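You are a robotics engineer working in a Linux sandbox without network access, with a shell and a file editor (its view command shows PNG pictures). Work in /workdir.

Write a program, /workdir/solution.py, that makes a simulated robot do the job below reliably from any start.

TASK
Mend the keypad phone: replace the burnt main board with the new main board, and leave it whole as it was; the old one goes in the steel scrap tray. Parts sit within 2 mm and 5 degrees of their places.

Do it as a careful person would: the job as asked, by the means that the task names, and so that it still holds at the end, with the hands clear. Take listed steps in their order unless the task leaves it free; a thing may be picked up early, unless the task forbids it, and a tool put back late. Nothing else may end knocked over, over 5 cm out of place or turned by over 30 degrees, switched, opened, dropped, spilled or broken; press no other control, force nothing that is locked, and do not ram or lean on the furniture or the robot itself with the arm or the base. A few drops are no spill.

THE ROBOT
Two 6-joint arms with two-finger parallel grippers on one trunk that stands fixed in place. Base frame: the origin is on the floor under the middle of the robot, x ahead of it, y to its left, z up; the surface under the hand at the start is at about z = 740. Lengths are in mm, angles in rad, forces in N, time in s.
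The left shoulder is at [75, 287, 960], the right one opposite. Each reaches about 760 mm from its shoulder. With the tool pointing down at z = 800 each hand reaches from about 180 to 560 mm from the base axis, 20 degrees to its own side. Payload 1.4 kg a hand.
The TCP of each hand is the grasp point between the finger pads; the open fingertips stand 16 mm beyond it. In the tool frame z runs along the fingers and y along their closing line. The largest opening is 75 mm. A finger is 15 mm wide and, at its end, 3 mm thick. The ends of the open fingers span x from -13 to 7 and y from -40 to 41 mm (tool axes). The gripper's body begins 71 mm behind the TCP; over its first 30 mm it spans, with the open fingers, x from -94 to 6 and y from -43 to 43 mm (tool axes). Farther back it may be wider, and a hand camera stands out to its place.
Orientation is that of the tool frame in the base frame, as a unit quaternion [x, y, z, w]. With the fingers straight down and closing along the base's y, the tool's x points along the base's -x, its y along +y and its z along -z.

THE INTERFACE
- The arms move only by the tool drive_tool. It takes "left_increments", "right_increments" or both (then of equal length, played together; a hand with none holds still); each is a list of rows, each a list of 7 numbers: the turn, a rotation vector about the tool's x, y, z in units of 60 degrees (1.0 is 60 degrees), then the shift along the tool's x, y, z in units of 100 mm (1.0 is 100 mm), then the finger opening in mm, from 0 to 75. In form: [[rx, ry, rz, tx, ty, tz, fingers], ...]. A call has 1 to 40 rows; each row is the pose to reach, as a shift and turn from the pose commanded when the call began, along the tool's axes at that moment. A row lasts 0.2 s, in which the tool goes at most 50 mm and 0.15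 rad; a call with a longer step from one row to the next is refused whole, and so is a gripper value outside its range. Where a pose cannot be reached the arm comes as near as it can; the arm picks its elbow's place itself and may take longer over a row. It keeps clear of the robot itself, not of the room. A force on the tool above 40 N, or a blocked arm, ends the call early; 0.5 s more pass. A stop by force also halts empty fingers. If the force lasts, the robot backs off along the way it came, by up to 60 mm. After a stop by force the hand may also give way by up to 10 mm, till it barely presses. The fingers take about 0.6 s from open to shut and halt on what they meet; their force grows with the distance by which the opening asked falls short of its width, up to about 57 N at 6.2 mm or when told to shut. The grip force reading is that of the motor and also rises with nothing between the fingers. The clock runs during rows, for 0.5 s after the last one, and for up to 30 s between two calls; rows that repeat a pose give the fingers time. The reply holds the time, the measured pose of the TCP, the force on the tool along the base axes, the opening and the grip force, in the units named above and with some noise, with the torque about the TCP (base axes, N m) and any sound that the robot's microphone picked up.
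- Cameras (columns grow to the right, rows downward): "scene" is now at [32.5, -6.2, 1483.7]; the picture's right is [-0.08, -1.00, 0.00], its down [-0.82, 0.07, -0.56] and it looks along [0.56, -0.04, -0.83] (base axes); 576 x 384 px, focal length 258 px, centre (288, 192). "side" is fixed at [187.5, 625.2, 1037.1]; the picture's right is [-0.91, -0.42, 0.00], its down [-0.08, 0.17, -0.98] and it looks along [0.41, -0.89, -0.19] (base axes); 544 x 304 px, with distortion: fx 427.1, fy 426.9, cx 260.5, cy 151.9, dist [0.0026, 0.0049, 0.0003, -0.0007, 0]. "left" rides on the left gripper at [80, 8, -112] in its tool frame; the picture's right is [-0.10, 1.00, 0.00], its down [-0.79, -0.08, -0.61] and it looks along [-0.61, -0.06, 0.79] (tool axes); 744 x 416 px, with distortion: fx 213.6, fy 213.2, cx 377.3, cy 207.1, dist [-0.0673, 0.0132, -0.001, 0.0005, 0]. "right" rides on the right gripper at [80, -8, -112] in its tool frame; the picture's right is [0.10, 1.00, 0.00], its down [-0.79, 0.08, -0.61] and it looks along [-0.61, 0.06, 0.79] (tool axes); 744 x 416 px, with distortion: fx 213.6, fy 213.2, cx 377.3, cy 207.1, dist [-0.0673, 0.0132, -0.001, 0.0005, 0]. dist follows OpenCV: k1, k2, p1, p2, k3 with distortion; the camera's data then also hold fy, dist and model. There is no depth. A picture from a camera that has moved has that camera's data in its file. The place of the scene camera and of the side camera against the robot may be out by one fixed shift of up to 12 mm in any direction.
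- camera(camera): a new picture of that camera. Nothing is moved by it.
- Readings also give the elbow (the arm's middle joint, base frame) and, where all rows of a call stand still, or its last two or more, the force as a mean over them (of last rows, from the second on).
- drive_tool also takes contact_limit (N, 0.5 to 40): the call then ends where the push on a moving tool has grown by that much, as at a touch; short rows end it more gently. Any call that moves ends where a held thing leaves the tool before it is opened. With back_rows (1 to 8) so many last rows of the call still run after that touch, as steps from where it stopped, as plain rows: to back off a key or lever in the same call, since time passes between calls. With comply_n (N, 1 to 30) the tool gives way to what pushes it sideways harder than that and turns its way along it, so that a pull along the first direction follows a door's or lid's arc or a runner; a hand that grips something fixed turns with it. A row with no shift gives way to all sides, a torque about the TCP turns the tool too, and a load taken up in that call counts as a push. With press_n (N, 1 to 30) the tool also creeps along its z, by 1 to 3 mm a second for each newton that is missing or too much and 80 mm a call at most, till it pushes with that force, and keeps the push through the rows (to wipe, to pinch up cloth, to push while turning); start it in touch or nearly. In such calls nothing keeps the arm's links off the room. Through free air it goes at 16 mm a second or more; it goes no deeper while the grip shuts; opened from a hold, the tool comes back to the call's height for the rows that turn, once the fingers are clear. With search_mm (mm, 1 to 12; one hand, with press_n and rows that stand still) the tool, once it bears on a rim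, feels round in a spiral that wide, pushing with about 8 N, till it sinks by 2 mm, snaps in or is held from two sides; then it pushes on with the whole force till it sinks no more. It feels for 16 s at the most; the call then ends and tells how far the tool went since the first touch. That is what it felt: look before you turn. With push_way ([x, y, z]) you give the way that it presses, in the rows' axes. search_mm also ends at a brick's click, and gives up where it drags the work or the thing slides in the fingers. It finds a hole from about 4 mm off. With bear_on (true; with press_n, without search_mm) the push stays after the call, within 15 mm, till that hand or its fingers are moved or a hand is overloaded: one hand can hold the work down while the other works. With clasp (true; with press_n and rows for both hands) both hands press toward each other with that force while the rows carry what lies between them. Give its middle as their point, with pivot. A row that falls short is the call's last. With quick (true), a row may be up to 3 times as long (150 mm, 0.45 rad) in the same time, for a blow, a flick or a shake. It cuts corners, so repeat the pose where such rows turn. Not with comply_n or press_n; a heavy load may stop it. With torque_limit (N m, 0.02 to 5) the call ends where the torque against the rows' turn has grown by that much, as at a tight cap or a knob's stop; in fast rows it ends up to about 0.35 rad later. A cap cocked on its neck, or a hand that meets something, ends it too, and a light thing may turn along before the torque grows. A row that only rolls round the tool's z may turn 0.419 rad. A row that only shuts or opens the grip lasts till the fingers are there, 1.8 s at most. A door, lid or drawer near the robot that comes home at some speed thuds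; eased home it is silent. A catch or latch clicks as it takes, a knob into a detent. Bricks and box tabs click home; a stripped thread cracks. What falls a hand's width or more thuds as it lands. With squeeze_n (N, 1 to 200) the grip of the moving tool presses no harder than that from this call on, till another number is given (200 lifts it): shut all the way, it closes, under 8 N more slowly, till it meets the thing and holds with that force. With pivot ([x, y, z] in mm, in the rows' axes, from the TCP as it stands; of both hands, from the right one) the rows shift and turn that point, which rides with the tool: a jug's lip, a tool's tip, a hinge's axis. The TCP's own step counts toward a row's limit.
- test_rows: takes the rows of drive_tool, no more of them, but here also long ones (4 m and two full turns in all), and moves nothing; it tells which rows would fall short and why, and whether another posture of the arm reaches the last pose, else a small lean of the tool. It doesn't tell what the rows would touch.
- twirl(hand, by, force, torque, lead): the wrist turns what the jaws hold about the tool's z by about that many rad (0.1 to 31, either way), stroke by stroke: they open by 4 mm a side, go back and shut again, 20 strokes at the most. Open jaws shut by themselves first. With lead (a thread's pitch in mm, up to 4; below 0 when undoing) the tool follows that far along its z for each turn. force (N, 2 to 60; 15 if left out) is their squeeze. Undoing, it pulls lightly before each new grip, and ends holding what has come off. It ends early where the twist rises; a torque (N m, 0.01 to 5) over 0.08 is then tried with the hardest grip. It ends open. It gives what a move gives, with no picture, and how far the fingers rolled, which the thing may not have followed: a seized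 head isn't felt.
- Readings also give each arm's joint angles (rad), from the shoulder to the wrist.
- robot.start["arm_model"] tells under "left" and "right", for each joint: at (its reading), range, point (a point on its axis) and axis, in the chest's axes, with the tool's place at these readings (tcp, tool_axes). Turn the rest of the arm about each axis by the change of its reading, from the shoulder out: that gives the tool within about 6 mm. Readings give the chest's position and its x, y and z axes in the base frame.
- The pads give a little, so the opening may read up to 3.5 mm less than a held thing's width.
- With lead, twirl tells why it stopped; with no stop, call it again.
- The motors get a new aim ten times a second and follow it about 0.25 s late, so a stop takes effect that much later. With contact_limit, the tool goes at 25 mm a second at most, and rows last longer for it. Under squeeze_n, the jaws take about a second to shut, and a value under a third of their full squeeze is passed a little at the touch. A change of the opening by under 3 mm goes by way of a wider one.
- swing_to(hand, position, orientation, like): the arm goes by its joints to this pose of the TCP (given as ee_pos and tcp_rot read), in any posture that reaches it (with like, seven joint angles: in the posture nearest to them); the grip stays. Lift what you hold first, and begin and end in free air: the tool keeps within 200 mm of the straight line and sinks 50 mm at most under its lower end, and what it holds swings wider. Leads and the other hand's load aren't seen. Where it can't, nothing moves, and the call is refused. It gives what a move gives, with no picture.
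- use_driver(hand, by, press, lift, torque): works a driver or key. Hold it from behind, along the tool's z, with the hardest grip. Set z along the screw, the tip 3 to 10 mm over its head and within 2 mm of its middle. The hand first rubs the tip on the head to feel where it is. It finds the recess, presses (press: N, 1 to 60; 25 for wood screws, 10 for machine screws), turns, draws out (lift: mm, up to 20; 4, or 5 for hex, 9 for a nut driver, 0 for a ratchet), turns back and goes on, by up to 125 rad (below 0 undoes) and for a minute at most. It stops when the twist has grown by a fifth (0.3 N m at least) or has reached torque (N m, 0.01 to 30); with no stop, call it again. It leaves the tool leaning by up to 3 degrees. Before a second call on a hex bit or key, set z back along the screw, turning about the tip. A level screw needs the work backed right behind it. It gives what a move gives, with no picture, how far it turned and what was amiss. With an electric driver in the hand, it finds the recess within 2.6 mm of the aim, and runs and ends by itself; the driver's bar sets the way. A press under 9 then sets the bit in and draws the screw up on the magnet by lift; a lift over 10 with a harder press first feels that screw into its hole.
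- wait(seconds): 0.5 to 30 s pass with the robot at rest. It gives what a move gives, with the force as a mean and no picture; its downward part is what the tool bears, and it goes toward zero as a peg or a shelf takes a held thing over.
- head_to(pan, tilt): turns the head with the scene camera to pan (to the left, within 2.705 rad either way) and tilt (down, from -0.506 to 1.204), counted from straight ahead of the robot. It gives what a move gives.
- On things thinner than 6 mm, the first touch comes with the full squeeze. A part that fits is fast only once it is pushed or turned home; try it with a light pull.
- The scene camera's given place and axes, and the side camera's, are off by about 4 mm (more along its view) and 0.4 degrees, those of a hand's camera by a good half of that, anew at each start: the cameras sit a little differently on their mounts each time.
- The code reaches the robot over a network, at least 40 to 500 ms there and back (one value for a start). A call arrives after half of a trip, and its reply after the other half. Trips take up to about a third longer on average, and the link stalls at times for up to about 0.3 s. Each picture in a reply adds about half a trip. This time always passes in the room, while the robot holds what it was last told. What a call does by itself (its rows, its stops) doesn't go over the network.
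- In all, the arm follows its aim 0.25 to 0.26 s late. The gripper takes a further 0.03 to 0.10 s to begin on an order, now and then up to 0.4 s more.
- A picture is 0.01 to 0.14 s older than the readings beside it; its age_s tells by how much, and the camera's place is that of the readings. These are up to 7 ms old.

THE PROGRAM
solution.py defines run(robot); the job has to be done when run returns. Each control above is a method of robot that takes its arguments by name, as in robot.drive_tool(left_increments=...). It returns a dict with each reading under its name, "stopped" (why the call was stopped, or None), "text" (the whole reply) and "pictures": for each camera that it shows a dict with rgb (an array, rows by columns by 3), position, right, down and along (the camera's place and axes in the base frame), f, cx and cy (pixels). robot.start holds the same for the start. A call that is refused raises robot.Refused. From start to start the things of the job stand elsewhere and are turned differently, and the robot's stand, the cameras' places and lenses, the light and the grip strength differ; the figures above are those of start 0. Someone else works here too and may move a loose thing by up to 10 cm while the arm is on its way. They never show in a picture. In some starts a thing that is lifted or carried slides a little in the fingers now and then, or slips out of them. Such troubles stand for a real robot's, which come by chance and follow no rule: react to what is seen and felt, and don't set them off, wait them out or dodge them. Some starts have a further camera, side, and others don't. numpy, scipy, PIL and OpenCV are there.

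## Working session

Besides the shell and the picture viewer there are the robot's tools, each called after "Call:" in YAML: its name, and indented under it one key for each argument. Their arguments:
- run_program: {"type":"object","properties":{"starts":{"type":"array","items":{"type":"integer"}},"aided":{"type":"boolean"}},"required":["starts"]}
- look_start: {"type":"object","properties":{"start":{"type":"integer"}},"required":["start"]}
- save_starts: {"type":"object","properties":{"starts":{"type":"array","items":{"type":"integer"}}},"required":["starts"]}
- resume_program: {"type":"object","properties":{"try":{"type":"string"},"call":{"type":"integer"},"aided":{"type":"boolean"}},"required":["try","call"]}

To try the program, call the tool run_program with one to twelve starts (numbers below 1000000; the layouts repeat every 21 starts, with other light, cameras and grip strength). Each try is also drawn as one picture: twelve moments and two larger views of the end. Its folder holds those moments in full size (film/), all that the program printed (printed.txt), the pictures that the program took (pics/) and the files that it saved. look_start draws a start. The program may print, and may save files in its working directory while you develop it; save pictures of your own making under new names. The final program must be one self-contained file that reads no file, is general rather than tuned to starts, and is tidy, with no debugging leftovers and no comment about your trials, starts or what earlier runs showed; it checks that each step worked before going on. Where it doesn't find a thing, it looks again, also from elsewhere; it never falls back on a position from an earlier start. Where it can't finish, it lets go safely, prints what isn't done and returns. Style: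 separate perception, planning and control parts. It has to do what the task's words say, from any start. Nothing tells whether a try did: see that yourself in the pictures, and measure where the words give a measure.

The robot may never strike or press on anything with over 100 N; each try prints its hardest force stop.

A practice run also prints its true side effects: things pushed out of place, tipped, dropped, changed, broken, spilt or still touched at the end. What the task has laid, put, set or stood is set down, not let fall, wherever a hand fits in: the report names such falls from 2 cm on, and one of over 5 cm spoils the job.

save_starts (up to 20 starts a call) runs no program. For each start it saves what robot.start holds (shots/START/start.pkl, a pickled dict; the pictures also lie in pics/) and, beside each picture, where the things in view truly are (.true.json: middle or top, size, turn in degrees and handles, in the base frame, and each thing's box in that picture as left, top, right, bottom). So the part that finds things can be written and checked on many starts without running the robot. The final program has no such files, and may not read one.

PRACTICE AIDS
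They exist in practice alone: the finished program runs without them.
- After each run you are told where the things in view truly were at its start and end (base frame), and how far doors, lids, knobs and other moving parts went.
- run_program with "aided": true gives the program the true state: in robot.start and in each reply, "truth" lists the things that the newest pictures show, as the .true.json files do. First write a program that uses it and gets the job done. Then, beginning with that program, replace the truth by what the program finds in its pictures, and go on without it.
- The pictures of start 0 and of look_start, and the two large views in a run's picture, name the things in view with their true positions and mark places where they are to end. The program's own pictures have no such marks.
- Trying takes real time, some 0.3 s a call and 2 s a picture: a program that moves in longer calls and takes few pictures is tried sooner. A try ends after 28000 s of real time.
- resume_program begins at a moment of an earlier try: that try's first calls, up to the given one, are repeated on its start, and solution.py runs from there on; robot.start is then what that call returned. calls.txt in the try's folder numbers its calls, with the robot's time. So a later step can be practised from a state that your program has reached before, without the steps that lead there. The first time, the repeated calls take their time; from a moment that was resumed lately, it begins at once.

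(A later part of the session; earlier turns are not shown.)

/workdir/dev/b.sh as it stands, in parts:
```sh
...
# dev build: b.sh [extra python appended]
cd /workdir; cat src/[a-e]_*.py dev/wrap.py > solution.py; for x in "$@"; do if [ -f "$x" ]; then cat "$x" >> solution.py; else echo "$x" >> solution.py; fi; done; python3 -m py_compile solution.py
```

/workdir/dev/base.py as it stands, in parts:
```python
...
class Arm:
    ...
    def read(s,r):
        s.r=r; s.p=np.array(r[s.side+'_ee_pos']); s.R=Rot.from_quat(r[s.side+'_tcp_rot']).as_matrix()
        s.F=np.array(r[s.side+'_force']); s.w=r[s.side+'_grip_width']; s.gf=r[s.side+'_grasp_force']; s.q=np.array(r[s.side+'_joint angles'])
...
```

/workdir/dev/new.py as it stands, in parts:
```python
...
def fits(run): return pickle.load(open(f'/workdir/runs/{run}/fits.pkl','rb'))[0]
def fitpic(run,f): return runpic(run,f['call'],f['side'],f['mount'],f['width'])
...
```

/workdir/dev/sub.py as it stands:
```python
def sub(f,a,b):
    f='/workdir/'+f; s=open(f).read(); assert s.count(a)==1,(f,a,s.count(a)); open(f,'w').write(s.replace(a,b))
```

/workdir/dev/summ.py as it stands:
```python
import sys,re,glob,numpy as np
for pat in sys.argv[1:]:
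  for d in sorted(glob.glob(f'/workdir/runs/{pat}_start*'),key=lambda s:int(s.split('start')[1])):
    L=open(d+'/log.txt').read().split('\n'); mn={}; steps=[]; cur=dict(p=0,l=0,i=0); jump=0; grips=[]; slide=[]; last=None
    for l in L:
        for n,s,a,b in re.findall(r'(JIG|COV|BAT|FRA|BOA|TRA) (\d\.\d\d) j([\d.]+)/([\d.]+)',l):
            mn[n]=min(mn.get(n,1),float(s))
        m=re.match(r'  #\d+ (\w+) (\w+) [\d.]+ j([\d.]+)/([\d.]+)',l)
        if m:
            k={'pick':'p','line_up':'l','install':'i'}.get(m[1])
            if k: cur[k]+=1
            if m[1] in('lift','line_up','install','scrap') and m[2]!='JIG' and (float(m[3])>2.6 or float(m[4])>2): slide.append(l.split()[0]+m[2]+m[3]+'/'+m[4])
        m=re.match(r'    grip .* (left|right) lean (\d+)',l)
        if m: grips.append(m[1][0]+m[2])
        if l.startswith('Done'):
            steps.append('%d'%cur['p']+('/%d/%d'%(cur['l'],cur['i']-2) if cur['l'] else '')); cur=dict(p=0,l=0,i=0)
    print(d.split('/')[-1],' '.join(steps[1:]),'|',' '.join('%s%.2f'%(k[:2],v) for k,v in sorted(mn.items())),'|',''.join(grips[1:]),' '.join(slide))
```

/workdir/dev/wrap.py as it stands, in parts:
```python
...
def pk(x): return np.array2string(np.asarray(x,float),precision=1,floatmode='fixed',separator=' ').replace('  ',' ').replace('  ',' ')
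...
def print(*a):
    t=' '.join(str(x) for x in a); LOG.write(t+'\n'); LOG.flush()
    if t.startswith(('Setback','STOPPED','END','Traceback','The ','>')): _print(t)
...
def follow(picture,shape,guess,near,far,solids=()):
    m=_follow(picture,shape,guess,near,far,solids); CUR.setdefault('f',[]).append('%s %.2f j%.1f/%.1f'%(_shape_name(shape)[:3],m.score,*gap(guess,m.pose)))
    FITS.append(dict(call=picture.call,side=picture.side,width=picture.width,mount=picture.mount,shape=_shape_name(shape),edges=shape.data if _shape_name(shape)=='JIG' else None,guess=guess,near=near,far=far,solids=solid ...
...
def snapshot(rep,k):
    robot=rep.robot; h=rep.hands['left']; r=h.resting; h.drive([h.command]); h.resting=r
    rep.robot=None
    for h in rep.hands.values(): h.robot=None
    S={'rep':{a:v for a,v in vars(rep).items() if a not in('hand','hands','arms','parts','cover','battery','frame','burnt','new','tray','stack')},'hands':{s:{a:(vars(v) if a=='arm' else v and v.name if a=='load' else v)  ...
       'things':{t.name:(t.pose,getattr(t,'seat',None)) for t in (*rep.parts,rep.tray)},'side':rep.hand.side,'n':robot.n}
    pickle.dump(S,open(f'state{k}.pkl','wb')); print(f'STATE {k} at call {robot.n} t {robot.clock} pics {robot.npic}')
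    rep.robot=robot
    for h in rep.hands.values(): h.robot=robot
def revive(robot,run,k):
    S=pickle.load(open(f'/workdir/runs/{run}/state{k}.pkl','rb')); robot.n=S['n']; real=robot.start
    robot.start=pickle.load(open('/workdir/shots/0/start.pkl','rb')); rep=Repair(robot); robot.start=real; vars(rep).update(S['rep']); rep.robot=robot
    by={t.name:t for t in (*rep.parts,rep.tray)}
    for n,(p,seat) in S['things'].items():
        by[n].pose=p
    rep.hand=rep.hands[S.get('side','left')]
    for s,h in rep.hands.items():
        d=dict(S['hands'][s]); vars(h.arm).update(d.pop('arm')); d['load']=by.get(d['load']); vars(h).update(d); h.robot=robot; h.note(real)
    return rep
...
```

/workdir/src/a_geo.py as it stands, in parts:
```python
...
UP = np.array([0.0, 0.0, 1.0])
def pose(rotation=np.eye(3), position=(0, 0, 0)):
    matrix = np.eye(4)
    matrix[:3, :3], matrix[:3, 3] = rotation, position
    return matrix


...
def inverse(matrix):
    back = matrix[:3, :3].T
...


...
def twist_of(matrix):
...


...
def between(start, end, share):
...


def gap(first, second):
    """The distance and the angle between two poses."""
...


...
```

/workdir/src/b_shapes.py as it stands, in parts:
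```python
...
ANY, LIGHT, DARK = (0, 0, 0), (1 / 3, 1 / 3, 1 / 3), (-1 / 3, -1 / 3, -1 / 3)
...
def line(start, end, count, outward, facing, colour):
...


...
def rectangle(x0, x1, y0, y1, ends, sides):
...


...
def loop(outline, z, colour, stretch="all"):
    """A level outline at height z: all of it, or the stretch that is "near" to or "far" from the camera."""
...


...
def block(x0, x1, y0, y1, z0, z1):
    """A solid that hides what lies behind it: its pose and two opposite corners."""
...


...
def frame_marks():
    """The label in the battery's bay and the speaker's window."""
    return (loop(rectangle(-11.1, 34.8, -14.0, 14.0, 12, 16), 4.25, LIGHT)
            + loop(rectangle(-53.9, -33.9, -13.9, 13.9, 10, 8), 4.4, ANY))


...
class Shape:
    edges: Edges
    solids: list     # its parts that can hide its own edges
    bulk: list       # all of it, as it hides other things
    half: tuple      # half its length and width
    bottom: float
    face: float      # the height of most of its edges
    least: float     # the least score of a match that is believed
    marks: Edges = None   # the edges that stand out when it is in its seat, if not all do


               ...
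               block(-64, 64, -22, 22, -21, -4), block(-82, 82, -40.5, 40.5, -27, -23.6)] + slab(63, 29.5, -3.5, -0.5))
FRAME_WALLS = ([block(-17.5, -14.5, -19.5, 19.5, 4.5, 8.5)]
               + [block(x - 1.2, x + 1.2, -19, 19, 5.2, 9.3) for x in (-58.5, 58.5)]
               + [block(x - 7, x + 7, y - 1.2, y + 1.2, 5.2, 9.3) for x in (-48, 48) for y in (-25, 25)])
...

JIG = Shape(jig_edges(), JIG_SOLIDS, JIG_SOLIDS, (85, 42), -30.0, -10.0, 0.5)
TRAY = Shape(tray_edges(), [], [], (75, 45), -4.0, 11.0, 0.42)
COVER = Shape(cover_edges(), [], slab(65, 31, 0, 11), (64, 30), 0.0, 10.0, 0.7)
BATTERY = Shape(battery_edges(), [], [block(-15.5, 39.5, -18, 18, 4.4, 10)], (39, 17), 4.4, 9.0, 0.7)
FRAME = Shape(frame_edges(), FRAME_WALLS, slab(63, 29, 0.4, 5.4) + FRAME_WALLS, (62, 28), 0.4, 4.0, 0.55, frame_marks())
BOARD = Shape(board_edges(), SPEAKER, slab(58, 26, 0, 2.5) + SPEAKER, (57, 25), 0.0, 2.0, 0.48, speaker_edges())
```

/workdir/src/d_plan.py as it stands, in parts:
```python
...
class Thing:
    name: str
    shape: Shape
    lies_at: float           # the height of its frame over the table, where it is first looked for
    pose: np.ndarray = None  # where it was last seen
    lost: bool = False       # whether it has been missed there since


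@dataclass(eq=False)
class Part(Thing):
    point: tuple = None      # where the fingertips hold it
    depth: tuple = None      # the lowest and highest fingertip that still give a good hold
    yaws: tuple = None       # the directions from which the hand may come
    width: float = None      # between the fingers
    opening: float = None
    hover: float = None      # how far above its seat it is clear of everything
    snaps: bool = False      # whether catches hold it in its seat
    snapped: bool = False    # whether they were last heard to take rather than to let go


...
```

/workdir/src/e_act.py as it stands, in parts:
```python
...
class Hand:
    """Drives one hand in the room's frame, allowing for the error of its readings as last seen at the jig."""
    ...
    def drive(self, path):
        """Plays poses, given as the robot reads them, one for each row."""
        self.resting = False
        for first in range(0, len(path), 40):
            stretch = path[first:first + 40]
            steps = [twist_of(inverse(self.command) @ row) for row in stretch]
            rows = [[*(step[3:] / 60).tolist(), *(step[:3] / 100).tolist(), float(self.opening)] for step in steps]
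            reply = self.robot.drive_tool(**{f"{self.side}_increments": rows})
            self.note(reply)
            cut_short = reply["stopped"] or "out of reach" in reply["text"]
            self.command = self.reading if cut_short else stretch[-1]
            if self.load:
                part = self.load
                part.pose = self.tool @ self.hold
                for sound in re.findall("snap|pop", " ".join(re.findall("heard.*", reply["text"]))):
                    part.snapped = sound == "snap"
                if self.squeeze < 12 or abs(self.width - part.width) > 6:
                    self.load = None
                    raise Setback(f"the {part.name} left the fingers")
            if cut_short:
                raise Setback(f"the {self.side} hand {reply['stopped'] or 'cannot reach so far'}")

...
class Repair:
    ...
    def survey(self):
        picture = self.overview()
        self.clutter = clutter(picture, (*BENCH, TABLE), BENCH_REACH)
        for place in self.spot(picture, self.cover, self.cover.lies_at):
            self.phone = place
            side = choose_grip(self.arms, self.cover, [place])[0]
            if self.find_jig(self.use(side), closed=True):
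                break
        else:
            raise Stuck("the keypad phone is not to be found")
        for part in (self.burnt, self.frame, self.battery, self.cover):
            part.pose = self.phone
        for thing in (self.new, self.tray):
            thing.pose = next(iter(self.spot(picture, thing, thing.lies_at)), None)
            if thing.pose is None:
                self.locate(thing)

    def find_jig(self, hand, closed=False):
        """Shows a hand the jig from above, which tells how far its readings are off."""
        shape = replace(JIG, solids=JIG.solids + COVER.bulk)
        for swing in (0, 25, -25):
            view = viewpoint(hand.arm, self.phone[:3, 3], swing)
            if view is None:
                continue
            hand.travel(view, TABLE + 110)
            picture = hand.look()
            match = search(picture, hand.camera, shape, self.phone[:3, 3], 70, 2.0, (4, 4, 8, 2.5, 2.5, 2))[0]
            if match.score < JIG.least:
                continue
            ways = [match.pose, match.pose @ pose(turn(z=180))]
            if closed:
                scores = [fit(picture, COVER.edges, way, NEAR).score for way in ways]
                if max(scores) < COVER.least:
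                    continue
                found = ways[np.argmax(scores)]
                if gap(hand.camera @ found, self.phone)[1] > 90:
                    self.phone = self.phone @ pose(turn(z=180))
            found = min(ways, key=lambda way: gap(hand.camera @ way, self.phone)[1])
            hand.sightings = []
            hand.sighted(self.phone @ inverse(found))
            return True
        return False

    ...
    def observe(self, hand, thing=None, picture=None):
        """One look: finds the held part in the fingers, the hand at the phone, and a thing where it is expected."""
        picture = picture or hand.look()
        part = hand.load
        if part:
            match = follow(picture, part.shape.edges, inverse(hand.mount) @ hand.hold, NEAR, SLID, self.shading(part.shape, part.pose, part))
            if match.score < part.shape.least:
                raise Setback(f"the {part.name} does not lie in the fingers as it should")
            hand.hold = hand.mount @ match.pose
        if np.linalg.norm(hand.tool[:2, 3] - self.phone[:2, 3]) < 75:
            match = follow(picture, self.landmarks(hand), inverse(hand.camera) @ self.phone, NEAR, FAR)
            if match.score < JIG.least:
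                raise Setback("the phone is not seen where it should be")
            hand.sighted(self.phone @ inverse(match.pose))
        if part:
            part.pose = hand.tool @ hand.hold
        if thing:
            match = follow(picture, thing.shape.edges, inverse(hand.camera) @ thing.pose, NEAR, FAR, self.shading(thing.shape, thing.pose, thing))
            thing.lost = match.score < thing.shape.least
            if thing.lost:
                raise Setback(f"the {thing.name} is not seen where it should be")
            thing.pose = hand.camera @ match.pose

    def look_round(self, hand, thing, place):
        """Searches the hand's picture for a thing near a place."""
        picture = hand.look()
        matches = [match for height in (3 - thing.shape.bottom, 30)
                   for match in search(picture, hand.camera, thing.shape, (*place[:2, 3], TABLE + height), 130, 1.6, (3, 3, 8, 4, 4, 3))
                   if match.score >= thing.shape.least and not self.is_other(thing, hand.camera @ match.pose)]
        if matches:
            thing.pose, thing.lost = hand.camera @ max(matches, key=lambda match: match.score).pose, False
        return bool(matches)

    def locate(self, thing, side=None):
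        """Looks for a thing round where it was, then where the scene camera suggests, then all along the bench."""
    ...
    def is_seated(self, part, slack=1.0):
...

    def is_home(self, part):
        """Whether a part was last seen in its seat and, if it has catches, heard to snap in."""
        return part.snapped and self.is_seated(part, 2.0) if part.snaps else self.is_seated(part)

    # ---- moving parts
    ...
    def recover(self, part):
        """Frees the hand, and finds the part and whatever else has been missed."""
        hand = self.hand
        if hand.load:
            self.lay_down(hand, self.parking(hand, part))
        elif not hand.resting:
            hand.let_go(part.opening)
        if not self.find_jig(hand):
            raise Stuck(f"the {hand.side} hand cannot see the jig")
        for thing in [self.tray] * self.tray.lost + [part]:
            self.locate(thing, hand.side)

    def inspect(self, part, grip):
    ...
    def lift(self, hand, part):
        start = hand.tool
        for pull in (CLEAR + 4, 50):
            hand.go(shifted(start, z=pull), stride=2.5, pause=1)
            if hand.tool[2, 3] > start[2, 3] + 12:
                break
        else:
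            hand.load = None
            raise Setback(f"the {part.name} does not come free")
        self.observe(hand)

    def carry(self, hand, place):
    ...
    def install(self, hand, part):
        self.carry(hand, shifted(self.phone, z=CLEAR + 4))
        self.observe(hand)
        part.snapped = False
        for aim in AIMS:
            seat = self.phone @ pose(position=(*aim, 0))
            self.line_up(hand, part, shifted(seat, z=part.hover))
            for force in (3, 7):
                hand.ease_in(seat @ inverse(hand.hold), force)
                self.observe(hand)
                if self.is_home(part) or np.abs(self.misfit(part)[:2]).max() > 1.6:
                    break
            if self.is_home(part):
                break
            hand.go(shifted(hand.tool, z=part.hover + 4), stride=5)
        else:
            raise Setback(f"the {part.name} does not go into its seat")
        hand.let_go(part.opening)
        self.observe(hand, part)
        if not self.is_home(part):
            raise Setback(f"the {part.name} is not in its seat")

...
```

```bash
cd /workdir; python3 - <<'E'
exec(open('dev/sub.py').read())
f='src/b_shapes.py'
sub(f,'''    """The label in the battery's bay and the speaker's window."""
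    return (loop(rectangle(-11.1, 34.8, -14.0, 14.0, 12, 16), 4.25, LIGHT)
            + loop(rectangle(-53.9, -33.9, -13.9, 13.9, 10, 8), 4.4, ANY))
''','''    """The label in the battery's bay, the speaker's window, and the shaded faces of the walls that run across."""
    edges = (loop(rectangle(-11.1, 34.8, -14.0, 14.0, 12, 16), 4.25, LIGHT)
             + loop(rectangle(-53.9, -33.9, -13.9, 13.9, 10, 8), 4.4, ANY))
    for x, z, facing, outward in ((-18, 4.25, -1, -1), (-18, 8.7, -1, 1), (-15, 4.25, 1, -1), (-15, 8.7, 1, 1), (39, 8.7, -1, 1),
                                  (41.8, 4.25, 1, -1), (41.8, 8.7, 1, 1), (-60.1, 5.4, -1, -1), (60, 5.4, 1, -1)):
        edges += line((x, -17, z), (x, 17, z), 10, outward * UP, (facing, 0, 0), DARK)
    return edges
''')
sub(f,"([block(-17.5, -14.5, -19.5, 19.5, 4.5, 8.5)]\n","([block(x - 1.3, x + 1.3, -19.5, 19.5, 4.5, 8.5) for x in (-16.5, 40.4)]\n")
sub(f,"-30.0, -10.0, 0.5)","-30.0, -10.0, 0.45)")
sub(f,"-4.0, 11.0, 0.42)","-4.0, 11.0, 0.38)")
sub(f,"0.0, 10.0, 0.7)","0.0, 10.0, 0.65)")
sub(f,"4.4, 9.0, 0.7)","4.4, 9.0, 0.62)")
sub(f,"4.0, 0.55,","4.0, 0.5,")
sub(f,"2.0, 0.48,","2.0, 0.38,")
sub(f,"the least score of a match that is believed","the least score that is believed where the thing is expected")
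E
cat > tmp/s8.py <<'E'
exec(open('dev/new.py').read())
import re as _re
A=[];B=[]
for d in sorted(glob.glob('runs/024_*')):
    run=d[5:]; F=fits(run); J={f['call']:f for f in F if f['shape']=='JIG'}
    for f in F:
        if f['shape']=='FRAME' and f['call'] in J:
            t=twist_of(inverse(J[f['call']]['pose'])@f['pose']); p=fitpic(run,f)
            sol=FRAME_WALLS+f['solids'][7:]
            m=follow(p,FRAME.edges,f['guess'],f['near'],f['far'],sol); u=twist_of(inverse(J[f['call']]['pose'])@m.pose)
            if t[2]<1: A.append(np.r_[t,u,f['score'],m.score])
            elif t[2]>6: B.append(np.r_[u-t,f['score'],m.score])
A=np.array(A);B=np.array(B)
print('seated',len(A),A.mean(0),A.std(0),A.min(0),A.max(0),sep='\n');print('hover',len(B),B.mean(0),B.std(0),sep='\n')
E
python3 tmp/s8.py
```

```text
seated
49
[-0.79  0.08  0.01  0.69 -0.75  0.1   0.02  0.08 -0.1   0.55 -0.11  0.07  0.77  0.7 ]
[0.73 0.08 0.51 0.47 0.72 0.19 0.34 0.05 0.32 0.33 0.23 0.14 0.08 0.05]
[-2.28 -0.19 -1.51 -0.37 -3.71 -0.38 -0.6  -0.09 -0.79 -0.37 -0.6  -0.39  0.65  0.6 ]
[0.84 0.22 0.98 2.18 0.08 0.76 0.71 0.18 0.55 1.29 0.69 0.31 0.95 0.81]
hover
42
[-0.07  0.01  0.09  0.05  0.05 -0.01  0.85  0.75]
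[0.16 0.02 0.2  0.12 0.18 0.03 0.04 0.04]
```

```bash
cd /workdir; python3 - <<'E'
exec(open('dev/sub.py').read())
sub('src/b_shapes.py',"4.0, 0.5,","4.0, 0.45,")
f='src/d_plan.py'
sub(f,"    snapped: bool = False    # whether they were last heard to take rather than to let go\n","")
sub(f,"has been missed there since\n","has been missed there since\n    snapped: bool = False    # whether catches hold it in the phone\n")
sub(f,"# whether catches hold it in its seat","# whether it has catches")
f='src/e_act.py'
sub(f,"            part.pose = self.phone\n        for thing in (self.new","            part.pose, part.snapped = self.phone, part.snaps\n        for thing in (self.new")
sub(f,"""            thing.pose = hand.camera @ match.pose

""","""            thing.pose = hand.camera @ match.pose
            thing.snapped = thing.snapped and self.is_seated(thing, 4.0)
            if thing.snapped:
                thing.pose = self.phone

""")
sub(f,'''        """Whether a part was last seen in its seat and, if it has catches, heard to snap in."""
        return part.snapped and self.is_seated(part, 2.0) if part.snaps else self.is_seated(part)
''','''        """Whether a part was heard to snap in or, if it has no catches, seen in its seat."""
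        return part.snapped if part.snaps else self.is_seated(part)
''')
sub(f,"        part.snapped = False\n        for aim","        for aim")
sub(f,'''does not come free")
''','''does not come free")
        part.snapped = False
''')
sub(f,'''        for thing in [self.tray] * self.tray.lost + [part]:
            self.locate(thing, hand.side)
''','''        if self.tray.lost:
            self.locate(self.tray, hand.side)
        self.locate(part, hand.side)
''')
sub(f,"if match.score >= thing.shape.least and not","if match.score >= thing.shape.least + 0.1 and not")
sub(f,"""            if match.score < JIG.least:
                continue""","""            if match.score < JIG.least + 0.1:
                continue""")
sub('dev/wrap.py',"if isinstance(by[n],Part): by[n].seat=seat\n" if 0 else "        by[n].pose=p\n","        by[n].pose=p; by[n].snapped=bool(seat)\n")
sub('dev/wrap.py',"getattr(t,'seat',None)","t.snapped")
E
cat > dev/drop.py <<'E'
# injected drops (dev only): DROPS = probability per transfer
_drive2=Hand.drive; PLAN={}
_rng=None
_transfer=Repair.transfer
def transfer(self,part,put):
    global _rng
    if _rng is None: _rng=np.random.default_rng(int(abs(self.phone[0,3]*1000))+SEED)
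    PLAN.clear()
    if _rng.random()<DROPS: PLAN.update(kind=_rng.choice(KINDS),share=_rng.uniform(0.1,0.9))
    return _transfer(self,part,put)
Repair.transfer=transfer
def drive(self,path):
    if self.load and PLAN:
        f=sys._getframe(2).f_code.co_name; far=gap(self.command,path[-1])[0]
        if f=='lift'==PLAN['kind'] or (PLAN['kind']=='carry' and f=='travel' and far>60) or f=='line_up'==PLAN['kind']:
            s=PLAN['share']; PLAN.clear(); name=self.load.name
            if f=='travel':
                end=max(path,key=lambda p:np.linalg.norm((p-self.command)[:2,3])+p[2,3]*.01); mid=between(self.command,end,s); n=int(far*s/25)+1
                first=[between(self.command,mid,(k+1)/n) for k in range(n)]
            else: first=path[:max(int(len(path)*(0.5+s/2)),1)] if f=='lift' else [self.command]
            _drive2(self,first)
            print('> drop',name,f,'%.2f'%s,pk(self.load.pose[:3,3]))
            self.robot.drive_tool(**{self.side+'_increments':[[0,0,0,0,0,0,min(self.load.width+10,75)]]*2})
            _drive2(self,[self.command]*2); return
    _drive2(self,path)
Hand.drive=drive
SEED=0; DROPS=0.5; KINDS=['carry','carry','carry','lift','line_up']
E
dev/b.sh dev/drop.py
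```

```text
(no output)
```

Call:
run_program:
  starts: [0,2,5,10,15,19]
  aided: true

```text
start 0: the program ran to its end; ended at 461 s after 223 calls; force stops 0; side effects: none; picture: runs/025_start0/film.png
truly, at the start (base frame, mm): new main board middle [559.0, 146.0, 758.0], turned -93.0 degrees; front shell middle [507.0, -85.0, 769.0], turned -90.0 degrees; red back cover middle [507.0, -85.0, 776.0], turned -90.0 degrees; scrap top [512.0, -280.0, 746.0], turned -90.0 degrees; steel scrap tray middle [512.0, -280.0, 751.0], turned -90.0 degrees; parts stand middle [559.0, 146.0, 748.0], turned -93.0 degrees; blue main board middle [538.0, 277.0, 755.0], turned -90.0 degrees; parts stand middle [625.0, -255.0, 748.0], turned -90.0 degrees
truly, at the end (base frame, mm): new main board middle [507.0, -85.0, 775.0], turned -90.0 degrees; blue phone battery middle [507.0, -97.0, 777.0], turned -90.0 degrees; front shell middle [507.0, -85.0, 769.0], turned -90.0 degrees; grey middle frame middle [507.0, -85.0, 775.0], turned -90.0 degrees; red back cover middle [405.0, -89.0, 746.0], turned -89.0 degrees; burnt main board middle [515.0, -282.0, 750.0], turned -91.0 degrees; scrap top [512.0, -280.0, 746.0], turned -90.0 degrees; steel scrap tray middle [512.0, -280.0, 751.0], turned -90.0 degrees; blue main board middle [538.0, 277.0, 755.0], turned -90.0 degrees; black phone battery middle [538.0, 359.0, 757.0], turned -90.0 degrees
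> drop middle frame travel 0.74 [ 433.6 -203.5 794.0]
Setback: the middle frame left the fingers.
> drop new board lift 0.50 [573.3 148.5 765.1]
Setback: the new board left the fingers.
> drop back cover travel 0.58 [473.0 -82.1 799.4]
Setback: the back cover left the fingers.
STOPPED Stuck('the back cover is not to be found')
END t 461.2 calls 223 pics 71 real 805 cpu 77

start 2: the program ran to its end; ended at 530 s after 222 calls; force stops 0; side effects: none; picture: runs/025_start2/film.png
truly, at the start (base frame, mm): new main board middle [471.0, 182.0, 758.0], turned -117.0 degrees; front shell middle [507.0, 15.0, 769.0], turned -90.0 degrees; red back cover middle [507.0, 15.0, 776.0], turned -90.0 degrees; scrap top [512.0, -180.0, 746.0], turned -90.0 degrees; steel scrap tray middle [512.0, -180.0, 751.0], turned -90.0 degrees; parts stand middle [471.0, 182.0, 748.0], turned -117.0 degrees; parts stand middle [625.0, -155.0, 748.0], turned -90.0 degrees; blue main board middle [538.0, 377.0, 755.0], turned -90.0 degrees
truly, at the end (base frame, mm): new main board middle [507.0, 15.0, 775.0], turned -90.0 degrees; front shell middle [507.0, 15.0, 769.0], turned -90.0 degrees; red back cover middle [507.0, 15.0, 776.0], turned -90.0 degrees; burnt main board middle [524.0, -178.0, 750.0], turned -90.0 degrees; scrap top [512.0, -180.0, 746.0], turned -90.0 degrees; parts stand middle [471.0, 182.0, 748.0], turned -117.0 degrees; steel scrap tray middle [512.0, -180.0, 751.0], turned -90.0 degrees; blue main board middle [538.0, 377.0, 755.0], turned -90.0 degrees; black phone battery middle [538.0, 459.0, 757.0], turned -90.0 degrees
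> drop battery travel 0.90 [510.4 5.0 800.3]
Setback: the battery left the fingers.
> drop back cover line_up 0.32 [518.7 17.8 800.9]
Setback: the back cover left the fingers.
END t 529.6 calls 222 pics 71 real 876 cpu 65

start 5: the program ran to its end; ended at 453 s after 239 calls; force stops 0; side effects: none; picture: runs/025_start5/film.png
truly, at the start (base frame, mm): new main board middle [479.0, 274.0, 758.0], turned -94.0 degrees; front shell middle [507.0, 115.0, 769.0], turned -90.0 degrees; red back cover middle [507.0, 115.0, 776.0], turned -90.0 degrees; scrap top [512.0, -80.0, 746.0], turned -90.0 degrees; parts stand middle [479.0, 274.0, 748.0], turned -94.0 degrees; steel scrap tray middle [512.0, -80.0, 751.0], turned -90.0 degrees; blue main board middle [538.0, 477.0, 755.0], turned -90.0 degrees; parts stand middle [625.0, -55.0, 748.0], turned -90.0 degrees; white speaker cover middle [612.0, 489.0, 752.0], turned -90.0 degrees; black phone battery middle [538.0, 559.0, 757.0], turned -90.0 degrees
truly, at the end (base frame, mm): new main board middle [507.0, 115.0, 775.0], turned -90.0 degrees; front shell middle [507.0, 115.0, 769.0], turned -90.0 degrees; red back cover middle [507.0, 115.0, 776.0], turned -90.0 degrees; burnt main board middle [514.0, -81.0, 750.0], turned -91.0 degrees; scrap top [512.0, -80.0, 746.0], turned -90.0 degrees; parts stand middle [479.0, 274.0, 748.0], turned -94.0 degrees; blue main board middle [538.0, 477.0, 755.0], turned -90.0 degrees; steel scrap tray middle [512.0, -80.0, 751.0], turned -90.0 degrees
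> drop back cover lift 0.66 [513.0 119.3 786.5]
Setback: the back cover left the fingers.
> drop burnt board travel 0.58 [515.0 2.9 793.7]
Setback: the burnt board left the fingers.
> drop battery line_up 0.26 [516.0 118.6 797.4]
Setback: the battery left the fingers.
> drop back cover line_up 0.11 [514.5 117.5 801.3]
Setback: the back cover left the fingers.
END t 452.9 calls 239 pics 72 real 773 cpu 63

start 10: the program ran to its end; ended at 1365 s after 476 calls; force stops 0; side effects: none; picture: runs/025_start10/film.png
truly, at the start (base frame, mm): new main board middle [574.0, 290.0, 758.0], turned -66.0 degrees; front shell middle [507.0, 65.0, 769.0], turned -90.0 degrees; red back cover middle [507.0, 65.0, 776.0], turned -90.0 degrees; scrap top [512.0, -130.0, 746.0], turned -90.0 degrees; steel scrap tray middle [512.0, -130.0, 751.0], turned -90.0 degrees; parts stand middle [574.0, 290.0, 748.0], turned -66.0 degrees; parts stand middle [625.0, -105.0, 748.0], turned -90.0 degrees; blue main board middle [538.0, 427.0, 755.0], turned -90.0 degrees
truly, at the end (base frame, mm): new main board middle [574.0, 290.0, 758.0], turned -66.0 degrees; blue phone battery middle [398.0, -78.0, 743.0], turned -90.0 degrees; front shell middle [507.0, 65.0, 769.0], turned -90.0 degrees; grey middle frame middle [431.0, 158.0, 750.0], turned -88.0 degrees; red back cover middle [377.0, 65.0, 746.0], turned -90.0 degrees; burnt main board middle [507.0, 65.0, 775.0], turned -90.0 degrees; scrap top [512.0, -130.0, 746.0], turned -90.0 degrees; steel scrap tray middle [512.0, -130.0, 751.0], turned -90.0 degrees; blue main board middle [538.0, 427.0, 755.0], turned -90.0 degrees; parts stand middle [574.0, 290.0, 748.0], turned -66.0 degrees
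> drop battery travel 0.66 [442.7 -24.3 791.0]
Setback: the battery left the fingers.
> drop middle frame travel 0.65 [437.7 161.0 793.8]
Setback: the middle frame left the fingers.
Setback: the fingers do not settle round the middle frame.
Setback: the fingers do not settle round the middle frame.
Setback: the fingers do not settle round the middle frame.
Setback: the fingers do not settle round the middle frame.
Setback: the fingers do not settle round the middle frame.
Setback: the fingers do not settle round the middle frame.
Setback: the fingers do not settle round the middle frame.
Setback: the fingers do not settle round the middle frame.
Setback: the fingers do not settle round the middle frame.
STOPPED Stuck('the middle frame could not be handled')
END t 1365.3 calls 476 pics 109 real 1681 cpu 92

start 15: the program ran to its end; ended at 461 s after 220 calls; force stops 0; side effects: none; picture: runs/025_start15/film.png
truly, at the start (base frame, mm): new main board middle [565.0, 240.0, 758.0], turned -129.0 degrees; front shell middle [507.0, 15.0, 769.0], turned -90.0 degrees; red back cover middle [507.0, 15.0, 776.0], turned -90.0 degrees; scrap top [512.0, -180.0, 746.0], turned -90.0 degrees; steel scrap tray middle [512.0, -180.0, 751.0], turned -90.0 degrees; parts stand middle [565.0, 240.0, 748.0], turned -129.0 degrees; parts stand middle [625.0, -155.0, 748.0], turned -90.0 degrees; blue main board middle [538.0, 377.0, 755.0], turned -90.0 degrees
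truly, at the end (base frame, mm): new main board middle [507.0, 15.0, 775.0], turned -90.0 degrees; front shell middle [507.0, 15.0, 769.0], turned -90.0 degrees; red back cover middle [507.0, 15.0, 776.0], turned -90.0 degrees; burnt main board middle [517.0, -179.0, 750.0], turned -91.0 degrees; scrap top [512.0, -180.0, 746.0], turned -90.0 degrees; steel scrap tray middle [512.0, -180.0, 751.0], turned -90.0 degrees; blue main board middle [538.0, 377.0, 755.0], turned -90.0 degrees; parts stand middle [565.0, 240.0, 748.0], turned -129.0 degrees; black phone battery middle [538.0, 459.0, 757.0], turned -90.0 degrees
> drop back cover travel 0.66 [429.8 20.4 793.1]
Setback: the back cover left the fingers.
Setback: the back cover is not seen where it should be.
> drop new board lift 0.52 [565.5 250.6 767.4]
Setback: the new board left the fingers.
> drop back cover travel 0.27 [418.2 20.8 799.3]
Setback: the back cover left the fingers.
END t 460.9 calls 220 pics 67 real 764 cpu 66

start 19: the program ran to its end; ended at 999 s after 410 calls; force stops 0; side effects: none; picture: runs/025_start19/film.png
truly, at the start (base frame, mm): new main board middle [480.0, 255.0, 758.0], turned -124.0 degrees; front shell middle [507.0, 65.0, 769.0], turned -90.0 degrees; red back cover middle [507.0, 65.0, 776.0], turned -90.0 degrees; scrap top [512.0, -130.0, 746.0], turned -90.0 degrees; parts stand middle [480.0, 255.0, 748.0], turned -124.0 degrees; steel scrap tray middle [512.0, -130.0, 751.0], turned -90.0 degrees; blue main board middle [538.0, 427.0, 755.0], turned -90.0 degrees; parts stand middle [625.0, -105.0, 748.0], turned -90.0 degrees; black phone battery middle [538.0, 509.0, 757.0], turned -90.0 degrees; white speaker cover middle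 [612.0, 439.0, 752.0], turned -90.0 degrees
truly, at the end (base frame, mm): new main board middle [507.0, 65.0, 775.0], turned -90.0 degrees; blue phone battery middle [359.0, 18.0, 754.0], turned -91.0 degrees; front shell middle [507.0, 65.0, 769.0], turned -90.0 degrees; grey middle frame middle [507.0, 65.0, 775.0], turned -90.0 degrees; red back cover middle [388.0, 62.0, 746.0], turned -91.0 degrees; burnt main board middle [512.0, -134.0, 750.0], turned -91.0 degrees; scrap top [512.0, -130.0, 746.0], turned -90.0 degrees; parts stand middle [480.0, 255.0, 748.0], turned -123.0 degrees; blue main board middle [538.0, 427.0, 755.0], turned -90.0 degrees; steel scrap tray middle [512.0, -130.0, 751.0], turned -90.0 degrees; black phone battery middle [538.0, 509.0, 757.0], turned -90.0 degrees
> drop burnt board travel 0.14 [522.6 36.4 798.4]
Setback: the burnt board left the fingers.
> drop new board travel 0.46 [502.5 162.3 798.8]
Setback: the new board left the fingers.
> drop battery travel 0.62 [481.1 15.6 800.4]
Setback: the battery left the fingers.
Setback: the left hand cannot reach so far.
Setback: the left hand cannot reach so far.
Setback: the left hand cannot reach so far.
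Setback: the left hand cannot reach so far.
Setback: the left hand cannot reach so far.
Setback: the left hand cannot reach so far.
Setback: the left hand cannot reach so far.
Setback: the left hand cannot reach so far.
Setback: the left hand cannot reach so far.
STOPPED Stuck('the battery could not be handled')
END t 998.4 calls 410 pics 151 real 1475 cpu 205
```

```bash
cd /workdir && ls && wc -l src/*.py
```

```text
__pycache__
dev
pics
runs
shots
solution.py
src
src_v1
start0
tmp
   88 src/a_geo.py
  212 src/b_shapes.py
  220 src/c_see.py
  154 src/d_plan.py
  511 src/e_act.py
 1185 total
```

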